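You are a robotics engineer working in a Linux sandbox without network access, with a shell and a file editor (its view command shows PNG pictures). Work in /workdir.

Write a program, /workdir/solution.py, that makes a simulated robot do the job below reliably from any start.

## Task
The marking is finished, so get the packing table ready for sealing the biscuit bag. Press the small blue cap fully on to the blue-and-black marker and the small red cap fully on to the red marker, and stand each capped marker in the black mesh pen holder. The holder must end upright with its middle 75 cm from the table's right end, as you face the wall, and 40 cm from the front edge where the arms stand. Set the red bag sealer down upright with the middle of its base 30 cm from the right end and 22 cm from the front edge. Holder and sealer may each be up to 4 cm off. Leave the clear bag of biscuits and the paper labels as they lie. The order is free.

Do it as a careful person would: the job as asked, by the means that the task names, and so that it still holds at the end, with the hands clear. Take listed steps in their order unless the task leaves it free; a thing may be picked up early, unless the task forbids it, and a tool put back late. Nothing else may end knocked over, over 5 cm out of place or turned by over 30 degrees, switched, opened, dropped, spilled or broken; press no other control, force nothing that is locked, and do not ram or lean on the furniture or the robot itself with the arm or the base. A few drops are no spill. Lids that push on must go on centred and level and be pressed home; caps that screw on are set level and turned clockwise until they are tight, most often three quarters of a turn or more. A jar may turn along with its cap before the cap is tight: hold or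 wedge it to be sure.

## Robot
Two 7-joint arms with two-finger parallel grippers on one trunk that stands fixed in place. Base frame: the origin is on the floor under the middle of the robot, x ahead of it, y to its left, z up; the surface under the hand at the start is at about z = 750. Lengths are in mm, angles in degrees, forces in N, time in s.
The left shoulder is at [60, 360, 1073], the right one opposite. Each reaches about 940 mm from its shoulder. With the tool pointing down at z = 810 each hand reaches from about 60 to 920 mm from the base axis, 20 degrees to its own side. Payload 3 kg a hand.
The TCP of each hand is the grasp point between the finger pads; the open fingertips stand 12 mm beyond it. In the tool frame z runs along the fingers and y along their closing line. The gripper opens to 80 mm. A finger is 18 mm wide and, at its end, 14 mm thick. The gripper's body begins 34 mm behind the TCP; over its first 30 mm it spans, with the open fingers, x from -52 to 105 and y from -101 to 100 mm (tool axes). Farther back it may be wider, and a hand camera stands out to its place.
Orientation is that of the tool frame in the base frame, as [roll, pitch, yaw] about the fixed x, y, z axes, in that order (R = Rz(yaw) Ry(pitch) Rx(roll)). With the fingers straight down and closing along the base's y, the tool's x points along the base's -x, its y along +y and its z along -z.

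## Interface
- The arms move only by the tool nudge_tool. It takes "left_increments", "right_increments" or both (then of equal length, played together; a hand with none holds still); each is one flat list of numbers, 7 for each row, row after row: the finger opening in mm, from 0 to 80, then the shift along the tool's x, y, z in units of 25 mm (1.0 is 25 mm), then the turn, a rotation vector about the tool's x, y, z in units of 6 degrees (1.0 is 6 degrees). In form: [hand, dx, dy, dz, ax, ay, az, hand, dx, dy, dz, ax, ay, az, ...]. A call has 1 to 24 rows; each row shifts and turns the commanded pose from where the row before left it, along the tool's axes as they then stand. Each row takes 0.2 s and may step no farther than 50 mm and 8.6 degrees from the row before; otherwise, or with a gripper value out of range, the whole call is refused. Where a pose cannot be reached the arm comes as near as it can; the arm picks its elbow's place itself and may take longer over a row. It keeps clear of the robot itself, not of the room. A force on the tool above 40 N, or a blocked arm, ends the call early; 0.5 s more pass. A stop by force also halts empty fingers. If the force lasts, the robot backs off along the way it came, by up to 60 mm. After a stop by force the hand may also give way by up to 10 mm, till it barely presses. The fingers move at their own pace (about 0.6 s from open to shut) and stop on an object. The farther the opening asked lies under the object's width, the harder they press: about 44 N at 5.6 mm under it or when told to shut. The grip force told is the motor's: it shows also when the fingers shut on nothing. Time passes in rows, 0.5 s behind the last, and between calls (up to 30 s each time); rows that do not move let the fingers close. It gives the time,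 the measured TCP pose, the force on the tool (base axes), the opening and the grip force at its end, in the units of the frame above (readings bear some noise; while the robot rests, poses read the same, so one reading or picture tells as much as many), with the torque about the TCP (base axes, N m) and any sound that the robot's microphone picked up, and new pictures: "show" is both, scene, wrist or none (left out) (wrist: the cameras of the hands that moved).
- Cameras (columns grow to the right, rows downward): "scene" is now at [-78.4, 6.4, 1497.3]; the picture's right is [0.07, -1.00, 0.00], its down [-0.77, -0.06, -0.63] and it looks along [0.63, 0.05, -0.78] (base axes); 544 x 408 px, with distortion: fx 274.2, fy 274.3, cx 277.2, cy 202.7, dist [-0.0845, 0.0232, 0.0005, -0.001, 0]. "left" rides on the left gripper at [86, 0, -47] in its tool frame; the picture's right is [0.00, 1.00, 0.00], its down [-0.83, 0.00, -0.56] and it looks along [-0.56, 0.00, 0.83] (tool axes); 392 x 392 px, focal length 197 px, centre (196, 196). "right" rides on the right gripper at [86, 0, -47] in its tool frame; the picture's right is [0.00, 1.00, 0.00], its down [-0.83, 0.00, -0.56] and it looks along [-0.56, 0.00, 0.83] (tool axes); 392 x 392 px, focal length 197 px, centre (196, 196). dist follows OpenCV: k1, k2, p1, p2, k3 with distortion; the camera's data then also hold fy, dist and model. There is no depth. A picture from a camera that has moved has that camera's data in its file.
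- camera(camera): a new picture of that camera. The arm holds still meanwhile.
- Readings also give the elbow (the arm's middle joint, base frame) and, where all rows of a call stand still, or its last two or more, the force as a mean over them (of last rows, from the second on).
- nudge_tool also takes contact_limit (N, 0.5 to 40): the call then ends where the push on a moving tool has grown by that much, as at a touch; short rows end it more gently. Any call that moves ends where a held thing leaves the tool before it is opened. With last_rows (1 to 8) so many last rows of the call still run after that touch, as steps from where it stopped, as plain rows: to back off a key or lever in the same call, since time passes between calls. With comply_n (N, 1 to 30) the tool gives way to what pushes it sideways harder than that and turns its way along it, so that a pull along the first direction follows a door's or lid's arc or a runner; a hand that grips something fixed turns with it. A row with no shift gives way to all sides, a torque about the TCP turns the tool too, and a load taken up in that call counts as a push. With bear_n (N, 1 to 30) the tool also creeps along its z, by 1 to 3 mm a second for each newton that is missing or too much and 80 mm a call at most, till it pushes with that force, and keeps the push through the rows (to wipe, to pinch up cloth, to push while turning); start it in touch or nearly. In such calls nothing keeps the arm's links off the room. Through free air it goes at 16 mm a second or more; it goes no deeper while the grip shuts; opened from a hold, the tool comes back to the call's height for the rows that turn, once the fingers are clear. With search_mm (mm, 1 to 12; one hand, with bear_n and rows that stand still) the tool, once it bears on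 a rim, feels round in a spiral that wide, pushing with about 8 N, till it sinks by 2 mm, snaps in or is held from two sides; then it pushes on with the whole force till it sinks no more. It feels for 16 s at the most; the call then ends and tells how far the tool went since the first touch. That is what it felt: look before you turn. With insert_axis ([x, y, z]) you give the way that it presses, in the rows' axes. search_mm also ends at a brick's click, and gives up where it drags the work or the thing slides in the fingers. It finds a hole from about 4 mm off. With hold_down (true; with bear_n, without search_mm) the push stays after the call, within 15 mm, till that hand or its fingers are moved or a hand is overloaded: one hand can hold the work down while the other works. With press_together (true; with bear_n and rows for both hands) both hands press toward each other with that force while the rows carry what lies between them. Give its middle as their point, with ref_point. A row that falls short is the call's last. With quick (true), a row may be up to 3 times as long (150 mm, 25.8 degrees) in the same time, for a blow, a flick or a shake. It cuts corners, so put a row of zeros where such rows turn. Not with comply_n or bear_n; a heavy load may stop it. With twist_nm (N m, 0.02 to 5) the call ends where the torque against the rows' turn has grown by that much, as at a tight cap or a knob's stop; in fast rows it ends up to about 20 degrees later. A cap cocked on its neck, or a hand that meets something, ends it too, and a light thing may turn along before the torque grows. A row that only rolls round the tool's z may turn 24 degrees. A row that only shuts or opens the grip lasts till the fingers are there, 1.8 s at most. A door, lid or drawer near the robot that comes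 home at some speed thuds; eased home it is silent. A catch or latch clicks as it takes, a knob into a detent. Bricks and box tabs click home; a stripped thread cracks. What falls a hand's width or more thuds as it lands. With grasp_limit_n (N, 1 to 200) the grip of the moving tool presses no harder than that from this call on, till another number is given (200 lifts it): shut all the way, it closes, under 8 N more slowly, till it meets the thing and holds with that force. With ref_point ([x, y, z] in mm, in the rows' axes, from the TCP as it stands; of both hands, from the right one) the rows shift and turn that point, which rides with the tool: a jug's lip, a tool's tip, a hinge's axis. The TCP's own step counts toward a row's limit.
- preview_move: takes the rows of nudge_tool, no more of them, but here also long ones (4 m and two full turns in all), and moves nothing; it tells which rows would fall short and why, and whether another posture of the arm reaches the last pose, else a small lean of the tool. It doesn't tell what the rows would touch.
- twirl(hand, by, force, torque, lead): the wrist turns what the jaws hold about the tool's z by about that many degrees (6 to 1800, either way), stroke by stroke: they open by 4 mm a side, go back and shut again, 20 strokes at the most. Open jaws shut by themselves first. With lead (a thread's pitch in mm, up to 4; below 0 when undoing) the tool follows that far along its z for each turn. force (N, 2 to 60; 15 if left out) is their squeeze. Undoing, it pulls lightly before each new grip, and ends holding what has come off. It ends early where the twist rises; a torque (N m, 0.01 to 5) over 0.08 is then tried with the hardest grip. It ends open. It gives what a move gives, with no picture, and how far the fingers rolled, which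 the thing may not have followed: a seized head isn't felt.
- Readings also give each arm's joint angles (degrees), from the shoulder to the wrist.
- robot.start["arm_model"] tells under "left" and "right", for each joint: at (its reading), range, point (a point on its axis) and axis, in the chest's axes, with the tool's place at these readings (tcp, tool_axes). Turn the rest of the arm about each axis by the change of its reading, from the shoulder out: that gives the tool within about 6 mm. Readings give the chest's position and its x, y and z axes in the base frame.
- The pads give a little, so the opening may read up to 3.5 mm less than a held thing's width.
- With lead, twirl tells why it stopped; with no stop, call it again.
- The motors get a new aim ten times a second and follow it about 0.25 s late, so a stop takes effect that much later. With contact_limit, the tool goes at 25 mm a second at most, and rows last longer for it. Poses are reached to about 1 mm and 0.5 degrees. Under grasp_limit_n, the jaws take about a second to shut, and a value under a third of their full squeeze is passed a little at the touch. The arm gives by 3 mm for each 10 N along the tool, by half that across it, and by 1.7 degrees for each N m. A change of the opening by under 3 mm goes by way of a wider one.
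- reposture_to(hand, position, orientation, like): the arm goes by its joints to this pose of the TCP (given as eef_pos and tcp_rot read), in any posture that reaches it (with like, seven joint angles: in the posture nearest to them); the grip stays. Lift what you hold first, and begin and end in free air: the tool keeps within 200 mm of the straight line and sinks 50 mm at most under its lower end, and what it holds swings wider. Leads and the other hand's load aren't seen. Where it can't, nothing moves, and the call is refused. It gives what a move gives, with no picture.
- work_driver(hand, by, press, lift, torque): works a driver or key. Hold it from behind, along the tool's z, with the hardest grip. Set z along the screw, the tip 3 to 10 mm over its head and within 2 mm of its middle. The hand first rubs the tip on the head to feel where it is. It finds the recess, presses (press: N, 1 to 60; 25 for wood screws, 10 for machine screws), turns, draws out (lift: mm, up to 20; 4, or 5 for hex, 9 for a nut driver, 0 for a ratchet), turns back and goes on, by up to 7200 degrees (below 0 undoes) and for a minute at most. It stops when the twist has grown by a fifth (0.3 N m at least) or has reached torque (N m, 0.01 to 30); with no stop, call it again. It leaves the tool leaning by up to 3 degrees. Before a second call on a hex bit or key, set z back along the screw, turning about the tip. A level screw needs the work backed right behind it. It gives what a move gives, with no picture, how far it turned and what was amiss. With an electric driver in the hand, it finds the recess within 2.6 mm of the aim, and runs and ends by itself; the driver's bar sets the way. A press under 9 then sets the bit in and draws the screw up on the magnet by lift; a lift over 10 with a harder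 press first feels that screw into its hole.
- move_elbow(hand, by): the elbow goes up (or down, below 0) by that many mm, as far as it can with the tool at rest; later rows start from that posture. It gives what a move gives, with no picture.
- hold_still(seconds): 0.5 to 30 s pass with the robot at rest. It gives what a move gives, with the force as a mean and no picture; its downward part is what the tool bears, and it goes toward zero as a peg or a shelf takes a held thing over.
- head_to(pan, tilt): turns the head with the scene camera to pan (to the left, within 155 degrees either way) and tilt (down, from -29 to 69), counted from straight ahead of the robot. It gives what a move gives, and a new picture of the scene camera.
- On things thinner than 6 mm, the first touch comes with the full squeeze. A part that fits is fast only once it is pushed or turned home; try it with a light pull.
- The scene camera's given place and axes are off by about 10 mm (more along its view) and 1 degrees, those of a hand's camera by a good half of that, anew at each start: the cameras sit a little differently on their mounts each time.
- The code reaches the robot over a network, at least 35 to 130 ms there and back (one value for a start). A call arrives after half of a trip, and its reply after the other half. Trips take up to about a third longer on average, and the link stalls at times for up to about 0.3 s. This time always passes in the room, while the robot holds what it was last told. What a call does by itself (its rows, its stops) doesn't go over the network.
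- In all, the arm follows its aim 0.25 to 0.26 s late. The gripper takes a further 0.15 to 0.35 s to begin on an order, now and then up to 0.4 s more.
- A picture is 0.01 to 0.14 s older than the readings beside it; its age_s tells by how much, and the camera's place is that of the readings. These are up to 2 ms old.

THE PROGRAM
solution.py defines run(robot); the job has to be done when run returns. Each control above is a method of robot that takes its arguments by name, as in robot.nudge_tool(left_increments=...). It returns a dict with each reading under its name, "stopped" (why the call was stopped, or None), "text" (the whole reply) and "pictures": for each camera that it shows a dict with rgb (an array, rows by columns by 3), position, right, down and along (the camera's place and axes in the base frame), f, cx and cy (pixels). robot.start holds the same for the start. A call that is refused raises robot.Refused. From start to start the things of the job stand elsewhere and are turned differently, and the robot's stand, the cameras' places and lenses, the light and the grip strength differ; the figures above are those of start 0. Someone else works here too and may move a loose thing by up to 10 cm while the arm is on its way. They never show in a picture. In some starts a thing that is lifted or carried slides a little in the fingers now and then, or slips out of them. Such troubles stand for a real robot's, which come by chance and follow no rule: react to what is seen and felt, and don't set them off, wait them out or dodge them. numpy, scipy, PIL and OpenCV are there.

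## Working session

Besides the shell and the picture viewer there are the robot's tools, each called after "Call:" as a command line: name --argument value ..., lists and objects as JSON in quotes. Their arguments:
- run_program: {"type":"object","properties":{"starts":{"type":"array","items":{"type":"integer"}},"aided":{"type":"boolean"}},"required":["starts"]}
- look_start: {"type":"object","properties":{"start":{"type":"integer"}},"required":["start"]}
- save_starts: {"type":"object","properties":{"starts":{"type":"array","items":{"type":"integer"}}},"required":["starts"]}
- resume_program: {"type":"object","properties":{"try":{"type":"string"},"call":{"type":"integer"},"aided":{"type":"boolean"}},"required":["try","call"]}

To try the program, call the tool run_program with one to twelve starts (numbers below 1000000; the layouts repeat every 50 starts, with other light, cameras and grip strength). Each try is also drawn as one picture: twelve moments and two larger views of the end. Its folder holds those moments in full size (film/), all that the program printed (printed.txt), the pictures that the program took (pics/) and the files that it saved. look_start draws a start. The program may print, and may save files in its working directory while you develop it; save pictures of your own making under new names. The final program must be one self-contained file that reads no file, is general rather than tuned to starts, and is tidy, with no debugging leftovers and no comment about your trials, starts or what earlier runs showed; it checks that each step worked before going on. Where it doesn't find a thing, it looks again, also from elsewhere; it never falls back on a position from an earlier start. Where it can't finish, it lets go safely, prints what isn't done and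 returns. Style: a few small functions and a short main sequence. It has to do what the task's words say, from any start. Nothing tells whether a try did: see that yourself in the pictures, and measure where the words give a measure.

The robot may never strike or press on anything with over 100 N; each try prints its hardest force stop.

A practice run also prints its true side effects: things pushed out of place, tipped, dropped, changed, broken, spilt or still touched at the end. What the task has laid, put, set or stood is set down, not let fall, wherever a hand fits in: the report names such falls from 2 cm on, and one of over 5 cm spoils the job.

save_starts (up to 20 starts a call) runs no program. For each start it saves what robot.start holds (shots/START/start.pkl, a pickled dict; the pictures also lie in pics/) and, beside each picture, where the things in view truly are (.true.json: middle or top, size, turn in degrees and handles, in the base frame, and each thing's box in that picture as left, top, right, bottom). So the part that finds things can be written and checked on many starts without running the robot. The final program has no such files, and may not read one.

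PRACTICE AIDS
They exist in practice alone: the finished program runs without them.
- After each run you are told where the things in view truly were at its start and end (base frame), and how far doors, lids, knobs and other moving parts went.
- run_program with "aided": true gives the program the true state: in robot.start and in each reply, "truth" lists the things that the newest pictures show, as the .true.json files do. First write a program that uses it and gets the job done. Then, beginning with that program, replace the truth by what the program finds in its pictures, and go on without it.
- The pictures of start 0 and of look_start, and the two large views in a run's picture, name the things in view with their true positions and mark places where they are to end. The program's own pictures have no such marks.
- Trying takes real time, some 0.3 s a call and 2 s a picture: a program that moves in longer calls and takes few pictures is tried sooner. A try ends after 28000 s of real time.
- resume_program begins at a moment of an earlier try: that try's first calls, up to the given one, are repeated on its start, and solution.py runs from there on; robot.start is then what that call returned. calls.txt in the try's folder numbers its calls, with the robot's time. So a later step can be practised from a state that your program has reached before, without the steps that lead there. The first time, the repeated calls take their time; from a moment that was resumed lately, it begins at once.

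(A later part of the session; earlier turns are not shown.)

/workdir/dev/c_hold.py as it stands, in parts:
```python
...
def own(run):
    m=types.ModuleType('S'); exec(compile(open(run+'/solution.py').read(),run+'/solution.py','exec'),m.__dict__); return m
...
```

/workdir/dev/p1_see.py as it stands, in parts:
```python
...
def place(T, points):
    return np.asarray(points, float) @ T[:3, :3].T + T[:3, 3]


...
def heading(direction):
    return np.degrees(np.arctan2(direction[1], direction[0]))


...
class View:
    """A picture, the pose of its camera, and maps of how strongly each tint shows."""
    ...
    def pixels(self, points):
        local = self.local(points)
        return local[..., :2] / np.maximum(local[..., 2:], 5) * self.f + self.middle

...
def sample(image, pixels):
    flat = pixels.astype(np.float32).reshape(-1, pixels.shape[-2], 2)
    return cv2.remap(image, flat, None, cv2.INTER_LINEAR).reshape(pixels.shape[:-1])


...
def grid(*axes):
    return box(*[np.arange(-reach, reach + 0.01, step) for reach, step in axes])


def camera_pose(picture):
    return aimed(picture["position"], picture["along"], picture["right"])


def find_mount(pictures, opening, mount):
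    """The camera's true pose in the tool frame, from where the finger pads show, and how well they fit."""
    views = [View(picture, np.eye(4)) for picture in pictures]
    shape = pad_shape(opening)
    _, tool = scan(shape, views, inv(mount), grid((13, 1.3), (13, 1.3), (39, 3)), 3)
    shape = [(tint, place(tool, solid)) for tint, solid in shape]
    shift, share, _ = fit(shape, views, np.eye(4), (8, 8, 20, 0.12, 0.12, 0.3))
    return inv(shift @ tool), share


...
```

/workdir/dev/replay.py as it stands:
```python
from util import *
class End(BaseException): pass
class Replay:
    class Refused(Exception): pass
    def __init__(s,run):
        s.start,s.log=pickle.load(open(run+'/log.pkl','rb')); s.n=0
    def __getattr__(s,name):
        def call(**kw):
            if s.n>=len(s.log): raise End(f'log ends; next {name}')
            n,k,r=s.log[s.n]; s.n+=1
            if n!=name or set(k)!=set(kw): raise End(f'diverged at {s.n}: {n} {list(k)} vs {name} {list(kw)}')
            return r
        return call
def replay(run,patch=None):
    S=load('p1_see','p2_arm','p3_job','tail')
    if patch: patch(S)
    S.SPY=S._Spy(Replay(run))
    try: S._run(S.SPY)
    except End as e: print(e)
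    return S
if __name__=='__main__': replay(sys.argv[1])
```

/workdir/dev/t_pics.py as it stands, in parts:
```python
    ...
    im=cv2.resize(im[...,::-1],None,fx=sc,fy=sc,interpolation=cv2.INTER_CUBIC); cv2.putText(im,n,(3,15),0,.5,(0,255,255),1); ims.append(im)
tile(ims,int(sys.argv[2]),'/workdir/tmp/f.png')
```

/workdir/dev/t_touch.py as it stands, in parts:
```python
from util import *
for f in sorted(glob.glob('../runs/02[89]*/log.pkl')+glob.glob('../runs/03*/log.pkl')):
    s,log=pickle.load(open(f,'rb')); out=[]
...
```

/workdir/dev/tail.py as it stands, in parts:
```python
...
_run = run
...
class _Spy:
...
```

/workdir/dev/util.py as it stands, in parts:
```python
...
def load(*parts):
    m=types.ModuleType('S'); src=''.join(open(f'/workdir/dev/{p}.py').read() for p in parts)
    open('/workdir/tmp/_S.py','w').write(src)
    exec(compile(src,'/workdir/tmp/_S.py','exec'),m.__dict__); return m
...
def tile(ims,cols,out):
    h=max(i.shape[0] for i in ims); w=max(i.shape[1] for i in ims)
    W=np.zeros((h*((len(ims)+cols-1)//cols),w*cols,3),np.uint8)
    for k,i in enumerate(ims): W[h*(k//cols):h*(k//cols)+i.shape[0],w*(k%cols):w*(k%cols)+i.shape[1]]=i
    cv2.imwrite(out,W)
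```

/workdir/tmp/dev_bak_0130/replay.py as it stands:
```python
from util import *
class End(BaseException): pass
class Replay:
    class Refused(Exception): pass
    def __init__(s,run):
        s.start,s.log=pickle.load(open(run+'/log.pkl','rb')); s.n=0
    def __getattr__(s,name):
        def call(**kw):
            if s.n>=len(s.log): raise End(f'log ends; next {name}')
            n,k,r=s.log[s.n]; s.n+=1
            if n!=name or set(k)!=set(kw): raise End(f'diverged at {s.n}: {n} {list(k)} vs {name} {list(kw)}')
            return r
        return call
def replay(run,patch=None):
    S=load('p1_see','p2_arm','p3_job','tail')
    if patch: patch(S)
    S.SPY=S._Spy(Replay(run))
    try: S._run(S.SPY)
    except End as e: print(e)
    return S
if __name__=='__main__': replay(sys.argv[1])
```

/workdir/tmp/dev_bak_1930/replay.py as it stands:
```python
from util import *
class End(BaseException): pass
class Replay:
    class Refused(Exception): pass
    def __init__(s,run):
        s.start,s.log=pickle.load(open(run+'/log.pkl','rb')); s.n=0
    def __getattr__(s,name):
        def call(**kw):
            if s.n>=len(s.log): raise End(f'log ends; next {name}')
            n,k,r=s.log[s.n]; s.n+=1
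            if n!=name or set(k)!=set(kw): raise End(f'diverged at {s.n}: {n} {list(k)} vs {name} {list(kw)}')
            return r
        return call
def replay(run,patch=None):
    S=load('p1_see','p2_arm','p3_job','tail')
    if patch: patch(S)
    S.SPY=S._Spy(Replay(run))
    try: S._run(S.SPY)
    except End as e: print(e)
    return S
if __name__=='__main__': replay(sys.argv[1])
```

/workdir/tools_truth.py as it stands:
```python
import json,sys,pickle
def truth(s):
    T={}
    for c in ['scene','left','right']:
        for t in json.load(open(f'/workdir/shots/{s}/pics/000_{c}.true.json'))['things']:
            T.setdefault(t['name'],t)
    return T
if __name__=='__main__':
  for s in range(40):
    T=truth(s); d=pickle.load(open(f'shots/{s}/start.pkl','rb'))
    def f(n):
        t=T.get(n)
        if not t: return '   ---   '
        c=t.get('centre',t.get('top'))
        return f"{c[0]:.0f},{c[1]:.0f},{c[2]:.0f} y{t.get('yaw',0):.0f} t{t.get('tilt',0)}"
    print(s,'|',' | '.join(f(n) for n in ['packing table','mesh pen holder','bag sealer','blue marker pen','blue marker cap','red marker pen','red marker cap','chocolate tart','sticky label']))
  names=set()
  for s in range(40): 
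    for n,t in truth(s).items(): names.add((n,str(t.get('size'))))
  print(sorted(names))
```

Call:
run_program --starts '[1100,2203,3306,4409,5512,6616,7719,8822,9925,10028]'

```text
start 1100: the program ran to its end; ended at 321 s after 160 calls; force stops 0; side effects: none; picture: runs/032_start1100/film.png
truly, at the start (base frame, mm): mesh pen holder middle [735.0, 239.0, 796.0], turned -12.0 degrees; packing table top [740.0, 100.0, 750.0], turned -90.0 degrees; blue marker pen middle [455.0, 180.0, 755.0], turned -90.0 degrees; red marker pen middle [585.0, -150.0, 755.0], turned -90.0 degrees; bag sealer middle [777.0, -222.0, 789.0], turned 92.0 degrees; sticky label middle [620.0, 287.0, 752.0], turned -59.0 degrees; backing paper middle [620.0, 287.0, 750.0], turned -59.0 degrees; blue marker cap middle [650.0, 200.0, 763.0], turned -90.0 degrees; red marker cap middle [620.0, -100.0, 763.0], turned -90.0 degrees; sealer arm middle [780.0, -292.0, 919.0], turned to 0.1 degrees (shut 0.0, open 70.0); pillow biscuit middle [594.0, -6.0, 755.0], turned -102.0 degrees; pillow biscuit middle [590.0, 66.0, 767.0], turned 23.0 degrees; chocolate tart middle [610.0, 18.0, 766.0], turned -33.0 degrees; pillow biscuit middle [599.0, 14.0, 755.0], turned -68.0 degrees; pillow biscuit middle [559.0, 70.0, 755.0], turned -69.0 degrees; chocolate tart middle [604.0, 68.0, 756.0], turned -72.0 degrees
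truly, at the end (base frame, mm): mesh pen holder middle [799.0, 181.0, 796.0], turned -13.0 degrees; packing table top [740.0, 100.0, 750.0], turned -90.0 degrees; blue marker pen middle [766.0, 160.0, 818.0], turned 163.0 degrees; red marker pen middle [779.0, 214.0, 818.0], turned 2.0 degrees; bag sealer middle [619.0, -276.0, 789.0], turned 92.0 degrees; sealer arm middle [621.0, -346.0, 920.0], turned to -0.0 degrees (shut 0.0, open 70.0); sealer timer dial middle [614.0, -148.0, 780.0], turned to 77.1 degrees (shut 0.0, open 270.0); sticky label middle [620.0, 287.0, 752.0], turned -59.0 degrees; red marker cap middle [769.0, 226.0, 872.0], turned -47.0 degrees; blue marker cap middle [754.0, 152.0, 872.0], turned -95.0 degrees; pillow biscuit middle [559.0, 70.0, 755.0], turned -69.0 degrees; pillow biscuit middle [590.0, 66.0, 767.0], turned 23.0 degrees; pillow biscuit middle [577.0, 65.0, 755.0], turned 16.0 degrees; chocolate tart middle [604.0, 68.0, 756.0], turned -72.0 degrees; pillow biscuit middle [584.0, 44.0, 765.0], turned 32.0 degrees; pillow biscuit middle [582.0, 50.0, 755.0], turned 27.0 degrees
truly, parts that move: sealer arm turns from 0 (shut) to 70 (open) degrees: 0.1 at the start, -0 to 0.4 on the way, -0 at the end; sealer timer dial turns from 0 (shut) to 270 (open) degrees: 77.1 at the start, 77.1 to 77.1 on the way, 77.1 at the end; sealer switch pin slides from 0 (shut) to 5 (open) mm: -0 at the start, -0 to -0 on the way, -0 at the end
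127 SETBACK the sealer is not where it was do>do>carry>sight
The table is ready.
calls 160 pics 36 cpu 35

start 2203: the program ran to its end; ended at 268 s after 131 calls; force stops 0; side effects: none; picture: runs/032_start2203/film.png
truly, at the start (base frame, mm): mesh pen holder middle [699.0, 282.0, 796.0], turned 34.0 degrees; packing table top [690.0, 50.0, 750.0], turned -90.0 degrees; blue marker pen middle [405.0, 130.0, 755.0], turned -90.0 degrees; red marker pen middle [535.0, -200.0, 755.0], turned -90.0 degrees; bag sealer middle [720.0, -243.0, 789.0], turned -120.0 degrees; sealer arm middle [755.0, -182.0, 919.0], turned to 0.1 degrees (shut 0.0, open 70.0); red marker cap middle [570.0, -150.0, 763.0], turned -90.0 degrees; chocolate tart middle [560.0, -32.0, 766.0], turned -33.0 degrees; pillow biscuit middle [544.0, -56.0, 755.0], turned -102.0 degrees; pillow biscuit middle [549.0, -36.0, 755.0], turned -68.0 degrees; pillow biscuit middle [534.0, -6.0, 765.0], turned 32.0 degrees; pillow biscuit middle [584.0, -20.0, 755.0], turned -60.0 degrees; pillow biscuit middle [534.0, -17.0, 755.0], turned -3.0 degrees; pillow biscuit middle [554.0, -10.0, 755.0], turned 20.0 degrees; pillow biscuit middle [540.0, 16.0, 767.0], turned 23.0 degrees; pillow biscuit middle [572.0, -5.0, 755.0], turned -2.0 degrees
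truly, at the end (base frame, mm): mesh pen holder middle [748.0, 134.0, 796.0], turned 34.0 degrees; packing table top [690.0, 50.0, 750.0], turned -90.0 degrees; blue marker pen middle [755.0, 172.0, 818.0], turned 178.0 degrees; red marker pen middle [710.0, 141.0, 818.0], turned -41.0 degrees; bag sealer middle [562.0, -323.0, 789.0], turned -120.0 degrees; sealer arm middle [597.0, -262.0, 919.0], turned to 0.2 degrees (shut 0.0, open 70.0); red marker cap middle [695.0, 144.0, 872.0], turned -92.0 degrees; sticky label middle [569.0, 237.0, 752.0], turned -59.0 degrees; blue marker cap middle [758.0, 187.0, 872.0], turned -78.0 degrees; sealer timer dial middle [497.0, -433.0, 780.0], turned to 77.1 degrees (shut 0.0, open 270.0); pillow biscuit middle [540.0, 16.0, 767.0], turned 23.0 degrees; pillow biscuit middle [544.0, -56.0, 755.0], turned -102.0 degrees; chocolate tart middle [560.0, -32.0, 766.0], turned -33.0 degrees; pillow biscuit middle [509.0, 21.0, 755.0], turned -69.0 degrees; pillow biscuit middle [527.0, 15.0, 755.0], turned 16.0 degrees; chocolate tart middle [554.0, 18.0, 756.0], turned -72.0 degrees
truly, parts that move: sealer arm turns from 0 (shut) to 70 (open) degrees: 0.1 at the start, -0 to 0.2 on the way, 0.2 at the end; sealer timer dial turns from 0 (shut) to 270 (open) degrees: 77.1 at the start, 77.1 to 77.1 on the way, 77.1 at the end; sealer switch pin slides from 0 (shut) to 5 (open) mm: -0 at the start, -0 to -0 on the way, -0 at the end
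The table is ready.
calls 131 pics 30 cpu 34

start 3306: the program ran to its end; ended at 310 s after 163 calls; force stops 0; side effects: none; picture: runs/032_start3306/film.png
truly, at the start (base frame, mm): mesh pen holder middle [608.0, 336.0, 796.0], turned -108.0 degrees; packing table top [640.0, 50.0, 750.0], turned -90.0 degrees; blue marker pen middle [355.0, 130.0, 755.0], turned -90.0 degrees; red marker pen middle [485.0, -200.0, 755.0], turned -90.0 degrees; bag sealer middle [729.0, -262.0, 789.0], turned -30.0 degrees; sealer arm middle [668.0, -227.0, 919.0], turned to 0.1 degrees (shut 0.0, open 70.0); red marker cap middle [520.0, -150.0, 763.0], turned -90.0 degrees; pillow biscuit middle [494.0, -56.0, 755.0], turned -102.0 degrees; sticky label middle [519.0, 237.0, 752.0], turned -59.0 degrees; chocolate tart middle [510.0, -32.0, 766.0], turned -33.0 degrees; backing paper middle [519.0, 237.0, 750.0], turned -59.0 degrees; blue marker cap middle [550.0, 150.0, 763.0], turned -90.0 degrees; pillow biscuit middle [499.0, -36.0, 755.0], turned -68.0 degrees; pillow biscuit middle [514.0, -23.0, 755.0], turned 17.0 degrees; pillow biscuit middle [534.0, -20.0, 755.0], turned -60.0 degrees; pillow biscuit middle [484.0, -6.0, 765.0], turned 32.0 degrees
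truly, at the end (base frame, mm): mesh pen holder middle [700.0, 131.0, 796.0], turned -108.0 degrees; packing table top [640.0, 50.0, 750.0], turned -90.0 degrees; blue marker pen middle [665.0, 114.0, 818.0], turned 166.0 degrees; red marker pen middle [681.0, 165.0, 818.0], turned 0.0 degrees; bag sealer middle [521.0, -321.0, 789.0], turned -31.0 degrees; sealer arm middle [461.0, -284.0, 920.0], turned to -0.0 degrees (shut 0.0, open 70.0); red marker cap middle [676.0, 179.0, 872.0], turned -55.0 degrees; sticky label middle [519.0, 237.0, 752.0], turned -59.0 degrees; sealer timer dial middle [630.0, -387.0, 780.0], turned to 77.1 degrees (shut 0.0, open 270.0); pillow biscuit middle [490.0, 16.0, 767.0], turned 23.0 degrees; pillow biscuit middle [459.0, 21.0, 755.0], turned -69.0 degrees; chocolate tart middle [504.0, 18.0, 756.0], turned -72.0 degrees; pillow biscuit middle [477.0, 15.0, 755.0], turned 16.0 degrees; chocolate tart middle [510.0, -32.0, 766.0], turned -33.0 degrees; pillow biscuit middle [484.0, -6.0, 765.0], turned 32.0 degrees; pillow biscuit middle [494.0, -56.0, 755.0], turned -102.0 degrees
truly, parts that move: sealer arm turns from 0 (shut) to 70 (open) degrees: 0.1 at the start, 0 to 0.5 on the way, -0 at the end; sealer timer dial turns from 0 (shut) to 270 (open) degrees: 77.1 at the start, 77.1 to 77.1 on the way, 77.1 at the end
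126 SETBACK the right arm met something on its way do>do>carry>set_down>reach
The table is ready.
calls 163 pics 35 cpu 33

start 4409: the program ran to its end; ended at 317 s after 168 calls; force stops 0; side effects: none; picture: runs/032_start4409/film.png
truly, at the start (base frame, mm): mesh pen holder middle [670.0, 146.0, 796.0], turned 164.0 degrees; packing table top [690.0, 50.0, 750.0], turned -90.0 degrees; blue marker pen middle [405.0, 130.0, 755.0], turned -90.0 degrees; red marker pen middle [535.0, -200.0, 755.0], turned -90.0 degrees; bag sealer middle [657.0, -326.0, 789.0], turned 160.0 degrees; sealer arm middle [723.0, -351.0, 919.0], turned to 0.1 degrees (shut 0.0, open 70.0); sealer timer dial middle [537.0, -281.0, 780.0], turned to 77.1 degrees (shut 0.0, open 270.0); blue marker cap middle [600.0, 150.0, 763.0], turned -90.0 degrees; red marker cap middle [570.0, -150.0, 763.0], turned -90.0 degrees; sticky label middle [570.0, 237.0, 752.0], turned -59.0 degrees; backing paper middle [570.0, 237.0, 750.0], turned -59.0 degrees; pillow biscuit middle [540.0, 16.0, 767.0], turned 23.0 degrees; chocolate tart middle [554.0, 18.0, 756.0], turned -72.0 degrees; pillow biscuit middle [544.0, -56.0, 755.0], turned -102.0 degrees; chocolate tart middle [560.0, -32.0, 766.0], turned -33.0 degrees; pillow biscuit middle [587.0, 4.0, 755.0], turned -52.0 degrees
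truly, at the end (base frame, mm): mesh pen holder middle [748.0, 133.0, 796.0], turned 164.0 degrees; packing table top [690.0, 50.0, 750.0], turned -90.0 degrees; blue marker pen middle [714.0, 113.0, 818.0], turned 133.0 degrees; red marker pen middle [730.0, 167.0, 818.0], turned -15.0 degrees; bag sealer middle [561.0, -315.0, 789.0], turned 160.0 degrees; sealer arm middle [627.0, -339.0, 920.0], turned to 0.1 degrees (shut 0.0, open 70.0); red marker cap middle [722.0, 179.0, 872.0], turned -52.0 degrees; sticky label middle [570.0, 237.0, 752.0], turned -59.0 degrees; blue marker cap middle [702.0, 106.0, 872.0], turned -98.0 degrees; sealer timer dial middle [440.0, -272.0, 780.0], turned to 77.1 degrees (shut 0.0, open 270.0); pillow biscuit middle [540.0, 16.0, 767.0], turned 23.0 degrees; pillow biscuit middle [509.0, 21.0, 755.0], turned -69.0 degrees; pillow biscuit middle [544.0, -56.0, 755.0], turned -102.0 degrees; chocolate tart middle [560.0, -32.0, 766.0], turned -33.0 degrees; pillow biscuit middle [527.0, 15.0, 755.0], turned 16.0 degrees; chocolate tart middle [554.0, 18.0, 756.0], turned -72.0 degrees
truly, parts that move: sealer arm turns from 0 (shut) to 70 (open) degrees: 0.1 at the start, -0 to 1 on the way, 0.1 at the end; sealer timer dial turns from 0 (shut) to 270 (open) degrees: 77.1 at the start, 77.1 to 77.1 on the way, 77.1 at the end; sealer switch pin slides from 0 (shut) to 5 (open) mm: -0 at the start, -0 to -0 on the way, -0 at the end
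131 SETBACK the right arm met something on its way do>do>carry>set_down>reach
The table is ready.
calls 168 pics 35 cpu 34

start 5512: the program ran to its end; ended at 265 s after 135 calls; force stops 0; side effects: none; picture: runs/032_start5512/film.png
truly, at the start (base frame, mm): mesh pen holder middle [730.0, 183.0, 796.0], turned 68.0 degrees; packing table top [740.0, 50.0, 750.0], turned -90.0 degrees; blue marker pen middle [455.0, 130.0, 755.0], turned -90.0 degrees; red marker pen middle [585.0, -200.0, 755.0], turned -90.0 degrees; bag sealer middle [721.0, -360.0, 789.0], turned -179.0 degrees; sealer arm middle [791.0, -359.0, 919.0], turned to 0.1 degrees (shut 0.0, open 70.0); blue marker cap middle [650.0, 150.0, 763.0], turned -90.0 degrees; sticky label middle [619.0, 237.0, 752.0], turned -59.0 degrees; pillow biscuit middle [590.0, 16.0, 767.0], turned 23.0 degrees; sealer timer dial middle [593.0, -362.0, 780.0], turned to 77.1 degrees (shut 0.0, open 270.0); pillow biscuit middle [559.0, 21.0, 755.0], turned -69.0 degrees; pillow biscuit middle [577.0, 15.0, 755.0], turned 16.0 degrees; chocolate tart middle [604.0, 18.0, 756.0], turned -72.0 degrees; red marker cap middle [620.0, -150.0, 763.0], turned -90.0 degrees; pillow biscuit middle [584.0, -6.0, 765.0], turned 32.0 degrees; pillow biscuit middle [582.0, 0.0, 755.0], turned 27.0 degrees
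truly, at the end (base frame, mm): mesh pen holder middle [799.0, 133.0, 796.0], turned 67.0 degrees; packing table top [740.0, 50.0, 750.0], turned -90.0 degrees; blue marker pen middle [784.0, 170.0, 818.0], turned 179.0 degrees; red marker pen middle [764.0, 118.0, 818.0], turned -5.0 degrees; bag sealer middle [638.0, -317.0, 789.0], turned -179.0 degrees; sealer arm middle [708.0, -316.0, 920.0], turned to -0.0 degrees (shut 0.0, open 70.0); sealer timer dial middle [510.0, -318.0, 780.0], turned to 77.1 degrees (shut 0.0, open 270.0); sticky label middle [619.0, 237.0, 752.0], turned -59.0 degrees; blue marker cap middle [778.0, 183.0, 872.0], turned -77.0 degrees; red marker cap middle [748.0, 114.0, 872.0], turned -75.0 degrees; pillow biscuit middle [594.0, -56.0, 755.0], turned -102.0 degrees; chocolate tart middle [610.0, -32.0, 766.0], turned -33.0 degrees; pillow biscuit middle [559.0, 21.0, 755.0], turned -69.0 degrees; pillow biscuit middle [590.0, 16.0, 767.0], turned 23.0 degrees; pillow biscuit middle [634.0, -20.0, 755.0], turned -60.0 degrees
truly, parts that move: sealer arm turns from 0 (shut) to 70 (open) degrees: 0.1 at the start, -0 to 0.1 on the way, -0 at the end; sealer timer dial turns from 0 (shut) to 270 (open) degrees: 77.1 at the start, 77.1 to 77.1 on the way, 77.1 at the end; sealer switch pin slides from 0 (shut) to 5 (open) mm: -0 at the start, -0 to -0 on the way, -0 at the end
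90 hold red cap d [-0.2 13.2] 0.0 0.55 37
123 SETBACK the sealer is not where it was do>do>carry>sight
The table is ready.
calls 135 pics 30 cpu 35

start 6616: the program ran to its end; ended at 332 s after 164 calls; force stops 0; side effects: none; picture: runs/032_start6616/film.png
truly, at the start (base frame, mm): mesh pen holder middle [676.0, 265.0, 796.0], turned 175.0 degrees; packing table top [690.0, 50.0, 750.0], turned -90.0 degrees; blue marker pen middle [404.0, 128.0, 755.0], turned -87.0 degrees; red marker pen middle [535.0, -200.0, 755.0], turned -90.0 degrees; bag sealer middle [808.0, -167.0, 789.0], turned 6.0 degrees; sealer arm middle [738.0, -175.0, 919.0], turned to 0.1 degrees (shut 0.0, open 70.0); red marker cap middle [570.0, -150.0, 763.0], turned -90.0 degrees; pillow biscuit middle [544.0, -56.0, 755.0], turned -102.0 degrees; blue marker cap middle [600.0, 150.0, 763.0], turned -90.0 degrees; chocolate tart middle [560.0, -32.0, 766.0], turned -32.0 degrees; sticky label middle [570.0, 237.0, 752.0], turned -59.0 degrees; pillow biscuit middle [549.0, -36.0, 755.0], turned -67.0 degrees; pillow biscuit middle [534.0, -6.0, 765.0], turned 32.0 degrees; pillow biscuit middle [534.0, -17.0, 755.0], turned -3.0 degrees; pillow biscuit middle [554.0, -10.0, 755.0], turned 20.0 degrees; pillow biscuit middle [532.0, 0.0, 755.0], turned 27.0 degrees
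truly, at the end (base frame, mm): mesh pen holder middle [750.0, 132.0, 796.0], turned 175.0 degrees; packing table top [690.0, 50.0, 750.0], turned -90.0 degrees; blue marker pen middle [725.0, 162.0, 818.0], turned -85.0 degrees; red marker pen middle [720.0, 107.0, 818.0], turned -22.0 degrees; bag sealer middle [577.0, -317.0, 789.0], turned 7.0 degrees; sealer arm middle [507.0, -325.0, 920.0], turned to 0.0 degrees (shut 0.0, open 70.0); blue marker cap middle [715.0, 173.0, 872.0], turned -91.0 degrees; sticky label middle [570.0, 237.0, 752.0], turned -59.0 degrees; pillow biscuit middle [536.0, 35.0, 757.0], turned 5.0 degrees; pillow biscuit middle [509.0, 21.0, 755.0], turned -74.0 degrees; pillow biscuit middle [543.0, -56.0, 755.0], turned -102.0 degrees; chocolate tart middle [560.0, -33.0, 766.0], turned -33.0 degrees; pillow biscuit middle [526.0, 17.0, 755.0], turned 25.0 degrees; chocolate tart middle [561.0, 21.0, 756.0], turned -75.0 degrees
truly, parts that move: sealer arm turns from 0 (shut) to 70 (open) degrees: 0.1 at the start, -0 to 0.1 on the way, 0 at the end; sealer timer dial turns from 0 (shut) to 270 (open) degrees: 77.1 at the start, 77.1 to 77.1 on the way, 77.1 at the end
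35 SETBACK the blue marker was missed do>do>cap_marker>fetch>pick
The table is ready.
calls 164 pics 35 cpu 34

start 7719: the program ran to its end; ended at 266 s after 136 calls; force stops 0; side effects: none; picture: runs/032_start7719/film.png
truly, at the start (base frame, mm): mesh pen holder middle [689.0, 356.0, 796.0], turned 11.0 degrees; packing table top [690.0, 100.0, 750.0], turned -90.0 degrees; blue marker pen middle [405.0, 180.0, 755.0], turned -90.0 degrees; red marker pen middle [535.0, -150.0, 755.0], turned -90.0 degrees; bag sealer middle [711.0, -289.0, 789.0], turned -107.0 degrees; sealer arm middle [731.0, -222.0, 919.0], turned to 0.1 degrees (shut 0.0, open 70.0); sticky label middle [570.0, 287.0, 752.0], turned -59.0 degrees; blue marker cap middle [600.0, 200.0, 763.0], turned -90.0 degrees; red marker cap middle [570.0, -100.0, 763.0], turned -90.0 degrees; pillow biscuit middle [540.0, 66.0, 767.0], turned 23.0 degrees; sealer timer dial middle [674.0, -412.0, 780.0], turned to 77.1 degrees (shut 0.0, open 270.0); pillow biscuit middle [509.0, 71.0, 755.0], turned -69.0 degrees; chocolate tart middle [554.0, 68.0, 756.0], turned -72.0 degrees; pillow biscuit middle [527.0, 65.0, 755.0], turned 16.0 degrees
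truly, at the end (base frame, mm): mesh pen holder middle [748.0, 175.0, 796.0], turned 12.0 degrees; packing table top [690.0, 100.0, 750.0], turned -90.0 degrees; blue marker pen middle [716.0, 197.0, 818.0], turned -179.0 degrees; red marker pen middle [727.0, 143.0, 818.0], turned -14.0 degrees; bag sealer middle [568.0, -283.0, 789.0], turned -107.0 degrees; sealer arm middle [588.0, -215.0, 919.0], turned to 0.1 degrees (shut 0.0, open 70.0); blue marker cap middle [703.0, 205.0, 872.0], turned -72.0 degrees; sticky label middle [570.0, 287.0, 752.0], turned -59.0 degrees; red marker cap middle [719.0, 130.0, 872.0], turned -55.0 degrees; sealer timer dial middle [531.0, -405.0, 780.0], turned to 77.1 degrees (shut 0.0, open 270.0); pillow biscuit middle [540.0, 66.0, 767.0], turned 23.0 degrees; pillow biscuit middle [509.0, 71.0, 755.0], turned -69.0 degrees; pillow biscuit middle [527.0, 65.0, 755.0], turned 16.0 degrees; chocolate tart middle [554.0, 68.0, 756.0], turned -72.0 degrees; pillow biscuit middle [534.0, 44.0, 765.0], turned 32.0 degrees; pillow biscuit middle [532.0, 50.0, 755.0], turned 27.0 degrees
truly, parts that move: sealer arm turns from 0 (shut) to 70 (open) degrees: 0.1 at the start, -0 to 0.1 on the way, 0.1 at the end; sealer timer dial turns from 0 (shut) to 270 (open) degrees: 77.1 at the start, 77.1 to 77.1 on the way, 77.1 at the end; sealer switch pin slides from 0 (shut) to 5 (open) mm: -0 at the start, -0 to -0 on the way, -0 at the end
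The table is ready.
calls 136 pics 30 cpu 29

start 8822: the program ran to its end; ended at 306 s after 152 calls; force stops 0; side effects: none; picture: runs/032_start8822/film.png
truly, at the start (base frame, mm): mesh pen holder middle [680.0, 300.0, 796.0], turned 39.0 degrees; packing table top [690.0, 50.0, 750.0], turned -90.0 degrees; blue marker pen middle [405.0, 130.0, 755.0], turned -90.0 degrees; red marker pen middle [535.0, -200.0, 755.0], turned -90.0 degrees; bag sealer middle [776.0, -225.0, 789.0], turned -45.0 degrees; sealer arm middle [726.0, -175.0, 920.0], turned to 0.1 degrees (shut 0.0, open 70.0); red marker cap middle [570.0, -150.0, 763.0], turned -90.0 degrees; chocolate tart middle [560.0, -32.0, 766.0], turned -33.0 degrees; pillow biscuit middle [544.0, -56.0, 755.0], turned -102.0 degrees; pillow biscuit middle [534.0, -6.0, 765.0], turned 32.0 degrees; pillow biscuit middle [534.0, -17.0, 755.0], turned -3.0 degrees; pillow biscuit middle [584.0, -20.0, 755.0], turned -60.0 degrees; pillow biscuit middle [554.0, -10.0, 755.0], turned 20.0 degrees; pillow biscuit middle [540.0, 16.0, 767.0], turned 23.0 degrees; pillow biscuit middle [572.0, -5.0, 755.0], turned -2.0 degrees; pillow biscuit middle [532.0, 0.0, 755.0], turned 27.0 degrees
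truly, at the end (base frame, mm): mesh pen holder middle [750.0, 136.0, 796.0], turned 39.0 degrees; packing table top [690.0, 50.0, 750.0], turned -90.0 degrees; blue marker pen middle [712.0, 139.0, 818.0], turned 156.0 degrees; red marker pen middle [754.0, 175.0, 818.0], turned -8.0 degrees; bag sealer middle [556.0, -299.0, 789.0], turned -45.0 degrees; sealer arm middle [507.0, -249.0, 920.0], turned to 0.0 degrees (shut 0.0, open 70.0); blue marker cap middle [696.0, 141.0, 872.0], turned -102.0 degrees; sticky label middle [570.0, 237.0, 752.0], turned -59.0 degrees; sealer timer dial middle [646.0, -390.0, 780.0], turned to 77.1 degrees (shut 0.0, open 270.0); red marker cap middle [755.0, 189.0, 872.0], turned -55.0 degrees; pillow biscuit middle [540.0, 16.0, 767.0], turned 23.0 degrees; pillow biscuit middle [544.0, -56.0, 755.0], turned -102.0 degrees; pillow biscuit middle [509.0, 21.0, 755.0], turned -69.0 degrees; chocolate tart middle [560.0, -32.0, 766.0], turned -33.0 degrees; pillow biscuit middle [527.0, 15.0, 755.0], turned 16.0 degrees; chocolate tart middle [554.0, 18.0, 756.0], turned -72.0 degrees
truly, parts that move: sealer arm turns from 0 (shut) to 70 (open) degrees: 0.1 at the start, -0 to 0.1 on the way, 0 at the end; sealer timer dial turns from 0 (shut) to 270 (open) degrees: 77.1 at the start, 77.1 to 77.1 on the way, 77.1 at the end
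140 SETBACK the sealer is not where it was do>do>carry>sight
The table is ready.
calls 152 pics 30 cpu 34

start 9925: the program ran to its end; ended at 572 s after 271 calls; force stops 0; side effects: none; picture: runs/032_start9925/film.png
truly, at the start (base frame, mm): mesh pen holder middle [602.0, 327.0, 796.0], turned -33.0 degrees; packing table top [640.0, 50.0, 750.0], turned -90.0 degrees; blue marker pen middle [355.0, 130.0, 755.0], turned -90.0 degrees; red marker pen middle [485.0, -200.0, 755.0], turned -90.0 degrees; bag sealer middle [670.0, -323.0, 789.0], turned -92.0 degrees; sealer arm middle [672.0, -253.0, 920.0], turned to -0.0 degrees (shut 0.0, open 70.0); blue marker cap middle [550.0, 150.0, 763.0], turned -90.0 degrees; sticky label middle [520.0, 237.0, 752.0], turned -59.0 degrees; backing paper middle [520.0, 237.0, 750.0], turned -59.0 degrees; sealer timer dial middle [666.0, -451.0, 780.0], turned to 77.1 degrees (shut 0.0, open 270.0); red marker cap middle [520.0, -150.0, 763.0], turned -90.0 degrees; pillow biscuit middle [490.0, 16.0, 767.0], turned 23.0 degrees; chocolate tart middle [504.0, 18.0, 756.0], turned -72.0 degrees; biscuit bag middle [557.0, 1.0, 755.0]; pillow biscuit middle [537.0, 4.0, 755.0], turned -52.0 degrees; pillow biscuit middle [522.0, -5.0, 755.0], turned -2.0 degrees
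truly, at the end (base frame, mm): mesh pen holder middle [701.0, 132.0, 796.0], turned -33.0 degrees; packing table top [640.0, 50.0, 750.0], turned -90.0 degrees; blue marker pen middle [662.0, 124.0, 818.0], turned 156.0 degrees; red marker pen middle [692.0, 170.0, 818.0], turned -19.0 degrees; bag sealer middle [520.0, -329.0, 789.0], turned -92.0 degrees; sealer arm middle [523.0, -259.0, 919.0], turned to 0.3 degrees (shut 0.0, open 70.0); red marker cap middle [690.0, 184.0, 873.0], turned -69.0 degrees; sticky label middle [520.0, 237.0, 752.0], turned -59.0 degrees; sealer timer dial middle [516.0, -457.0, 780.0], turned to 77.1 degrees (shut 0.0, open 270.0); pillow biscuit middle [490.0, 16.0, 767.0], turned 23.0 degrees; pillow biscuit middle [459.0, 21.0, 755.0], turned -69.0 degrees; chocolate tart middle [504.0, 18.0, 756.0], turned -72.0 degrees; pillow biscuit middle [477.0, 15.0, 755.0], turned 16.0 degrees; pillow biscuit middle [484.0, -6.0, 765.0], turned 32.0 degrees
truly, parts that move: sealer arm turns from 0 (shut) to 70 (open) degrees: -0 at the start, -0 to 0.3 on the way, 0.3 at the end; sealer timer dial turns from 0 (shut) to 270 (open) degrees: 77.1 at the start, 77.1 to 77.1 on the way, 77.1 at the end; sealer switch pin slides from 0 (shut) to 5 (open) mm: -0 at the start, -0 to -0 on the way, -0 at the end
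150 SETBACK the blue marker is not where it was do>do>cap_marker>fetch>make_handy>pick>approach>sight
172 SETBACK the blue marker was missed do>do>cap_marker>fetch>pick
193 SETBACK the blue marker was missed do>do>cap_marker>fetch>pick
214 SETBACK the blue marker was missed do>do>cap_marker>fetch>pick
236 SETBACK the blue marker was missed do>do>cap_marker>fetch>pick
259 SETBACK the blue marker was missed do>do>cap_marker>fetch>pick
Not done: blue marker.
calls 271 pics 60 cpu 172

start 10028: the program ran to its end; ended at 265 s after 139 calls; force stops 0; side effects: none; picture: runs/032_start10028/film.png
truly, at the start (base frame, mm): mesh pen holder middle [728.0, 167.0, 796.0], turned 18.0 degrees; packing table top [740.0, 50.0, 750.0], turned -90.0 degrees; blue marker pen middle [455.0, 130.0, 755.0], turned -90.0 degrees; red marker pen middle [585.0, -200.0, 755.0], turned -90.0 degrees; bag sealer middle [743.0, -405.0, 789.0], turned -96.0 degrees; blue marker cap middle [650.0, 150.0, 763.0], turned -90.0 degrees; sealer arm middle [750.0, -335.0, 919.0], turned to 0.1 degrees (shut 0.0, open 70.0); sticky label middle [620.0, 237.0, 752.0], turned -59.0 degrees; pillow biscuit middle [590.0, 16.0, 767.0], turned 23.0 degrees; pillow biscuit middle [559.0, 20.0, 755.0], turned -69.0 degrees; chocolate tart middle [604.0, 18.0, 756.0], turned -72.0 degrees; pillow biscuit middle [584.0, -6.0, 765.0], turned 32.0 degrees; pillow biscuit middle [577.0, 15.0, 755.0], turned 16.0 degrees; pillow biscuit middle [582.0, 0.0, 755.0], turned 27.0 degrees; pillow biscuit middle [637.0, 4.0, 755.0], turned -52.0 degrees; pillow biscuit middle [622.0, -5.0, 755.0], turned -2.0 degrees
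truly, at the end (base frame, mm): mesh pen holder middle [798.0, 136.0, 796.0], turned 18.0 degrees; packing table top [740.0, 50.0, 750.0], turned -90.0 degrees; blue marker pen middle [763.0, 154.0, 818.0], turned -180.0 degrees; red marker pen middle [781.0, 102.0, 818.0], turned -26.0 degrees; bag sealer middle [617.0, -325.0, 789.0], turned -96.0 degrees; sealer arm middle [624.0, -255.0, 919.0], turned to 0.1 degrees (shut 0.0, open 70.0); blue marker cap middle [750.0, 160.0, 872.0], turned -66.0 degrees; sticky label middle [620.0, 237.0, 752.0], turned -59.0 degrees; sealer timer dial middle [603.0, -452.0, 780.0], turned to 77.1 degrees (shut 0.0, open 270.0); red marker cap middle [773.0, 88.0, 872.0], turned -78.0 degrees; pillow biscuit middle [594.0, -56.0, 755.0], turned -102.0 degrees; chocolate tart middle [610.0, -32.0, 766.0], turned -33.0 degrees; pillow biscuit middle [559.0, 20.0, 755.0], turned -69.0 degrees; pillow biscuit middle [590.0, 16.0, 767.0], turned 23.0 degrees
truly, parts that move: sealer arm turns from 0 (shut) to 70 (open) degrees: 0.1 at the start, -0 to 0.1 on the way, 0.1 at the end; sealer switch pin slides from 0 (shut) to 5 (open) mm: -0 at the start, -0 to -0 on the way, -0 at the end; sealer timer dial turns from 0 (shut) to 270 (open) degrees: 77.1 at the start, 77.1 to 77.1 on the way, 77.1 at the end
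The table is ready.
calls 139 pics 30 cpu 31
```

```bash
cd /workdir; cd dev; export OMP_NUM_THREADS=1 OPENBLAS_NUM_THREADS=1; cat > t_holder.py <<'E'
"""python t_holder.py RUN lastcall: prints the votes for markers in the holder and finds"""
from c_hold import *
run=sys.argv[1]; last=int(sys.argv[2])
S=own(run); sh=S.shows_in_holder; fi=S.find
def shows(cell,marker,views,needed=2):
    holder=cell.things['holder']
    pts=S.grid((60,3),(60,3),(15,3))+S.Z*118
    each=np.array([S.sample(v.patches[marker.colour]*v.clear,v.pixels(S.place(holder.pose,pts))) for v in views])
    r=sh(cell,marker,views,needed); print(len(S.SPY.log),marker.name,'needed',needed,'votes',each.sum(0).max().round(2),each.max(1).round(2),r); return r
def find(thing,views,*a):
    T=fi(thing,views,*a)
    if thing.kind=='marker': print(len(S.SPY.log),'find',thing.name,None if T is None else (T[:3,3].round(),round(S.heading(T[:2,2]))),thing.dbg)
    if len(S.SPY.log)>last: raise End('stop')
    return T
S.shows_in_holder=shows; S.find=find; S.DBG=lambda *a:None
S.SPY=S._Spy(Replay(run))
try: S._run(S.SPY)
except End as e: print(e)
print([(i+1,k['camera'][0]) for i,(n,k,r) in enumerate(S.SPY.log) if n=='camera'])
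E
python t_holder.py ../runs/032_start9925 175
```

```text
8 find blue marker (array([354., 130., 755.]), 180) (np.float64(1.0), np.int64(129), 3)
8 find red marker (array([ 488., -201.,  755.]), -1) (np.float64(0.64), np.int64(132), 4)
25 find blue marker (array([355., 131., 755.]), 180) (np.float64(1.0), np.int64(137), 1)
68 blue marker needed 1 votes 2.0 [1. 1.] True
71 find red marker (array([ 486., -201.,  755.]), -1) (np.float64(0.96), np.int64(133), 1)
119 red marker needed 1 votes 2.0 [1. 1.] True
142 blue marker needed 2 votes 1.0 [0. 0. 1. 0.] False
142 find blue marker (array([ 674., -450.,  755.]), -65) (np.float64(0.59), np.int64(93), 1)
142 red marker needed 2 votes 2.0 [0. 1. 1. 1.] True
150 find blue marker None (np.float64(0.41), np.int64(58), 1)
162 find blue marker (array([ 678., -455.,  755.]), -64) (np.float64(0.74), np.int64(111), 2)
162 red marker needed 2 votes 2.0 [0. 1. 1. 1.] True
165 find blue marker (array([ 675., -453.,  755.]), -64) (np.float64(0.45), np.int64(62), 1)
stop
[(2, 'r'), (4, 'r'), (6, 'l'), (8, 'l'), (11, 'l'), (22, 'l'), (25, 'r'), (34, 'l'), (43, 'l'), (45, 'l'), (46, 'r'), (59, 'r'), (60, 'l'), (67, 'r'), (68, 'l'), (71, 'r'), (80, 'l'), (93, 'l'), (95, 'l'), (96, 'r'), (110, 'r'), (111, 'l'), (118, 'r'), (119, 'l'), (122, 'r'), (134, 'r'), (136, 'r'), (138, 'r'), (140, 'l'), (142, 'l'), (150, 'r'), (156, 'r'), (158, 'r'), (160, 'l'), (162, 'l'), (165, 'r'), (178, 'r'), (180, 'r'), (182, 'l'), (184, 'l')]
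```

View /workdir/runs/032_start9925/film.png

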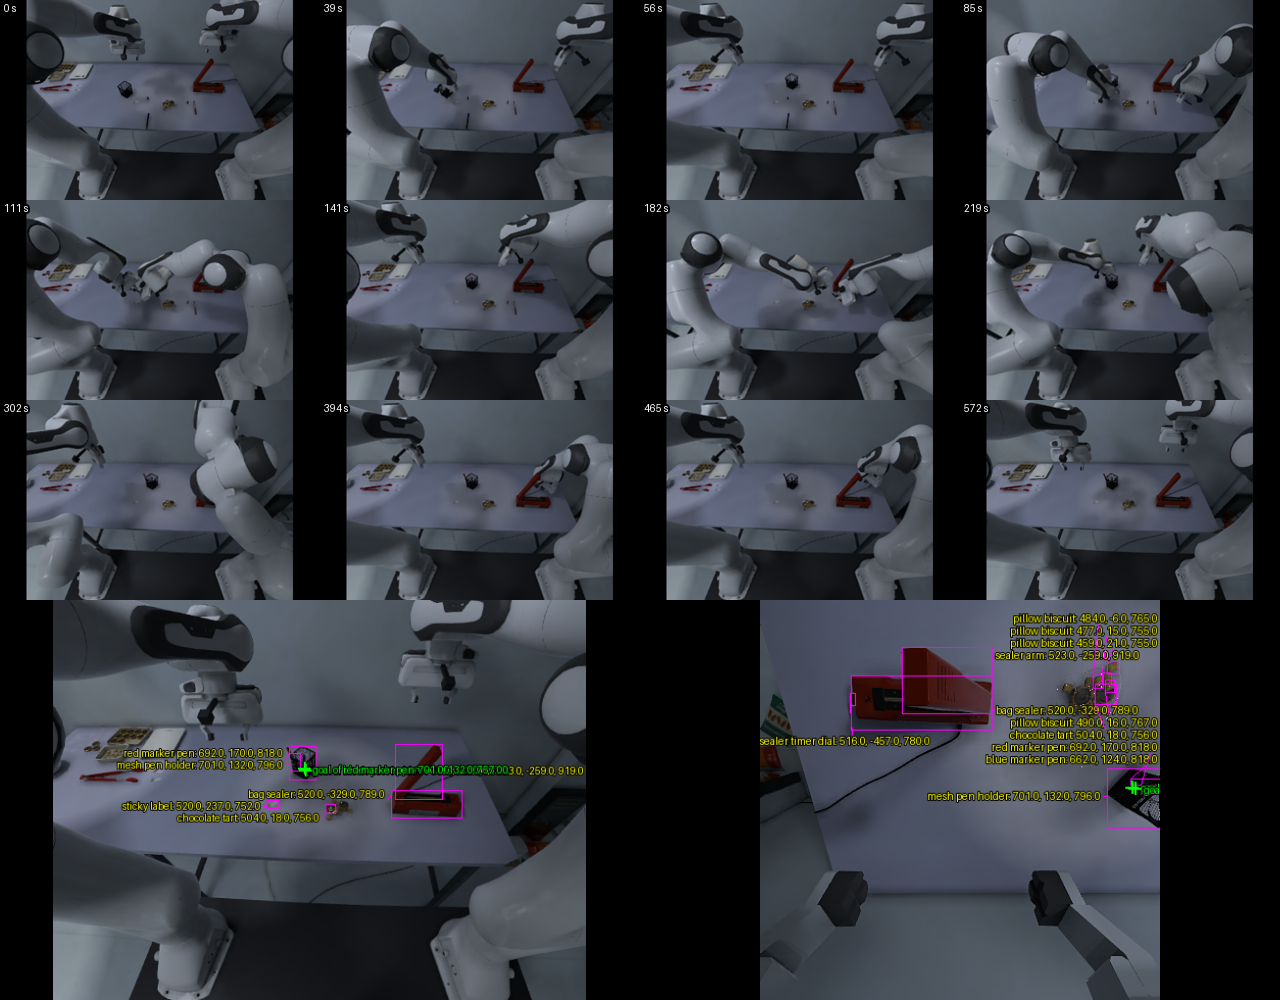

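```bash
cd /workdir/dev; export OMP_NUM_THREADS=1 OPENBLAS_NUM_THREADS=1; cat > t_blue.py <<'E'
"""python t_blue.py RUN n... : pictures with the blue patch mask"""
from util import *
S=load('p1_see')
start,log=pickle.load(open(sys.argv[1]+'/log.pkl','rb')); ims=[]; ms=[]
for n in sys.argv[2:]:
    p=list(log[int(n)-1][2]['pictures'].values())[0]; v=S.View(p,S.camera_pose(p))
    im=p['rgb'].astype(float); im=(im/np.median(im)*140).clip(0,255).astype(np.uint8)[...,::-1].copy()
    m=im.copy(); m[v.patches['blue']]=(255,255,0); cv2.putText(im,n,(3,15),0,.5,(0,255,255),1); ims.append(im); ms.append(m)
tile(ims+ms,len(ims),'/workdir/tmp/f.png')
E
python t_blue.py ../runs/032_start9925 136 138 140 142
```

```text
(no output)
```

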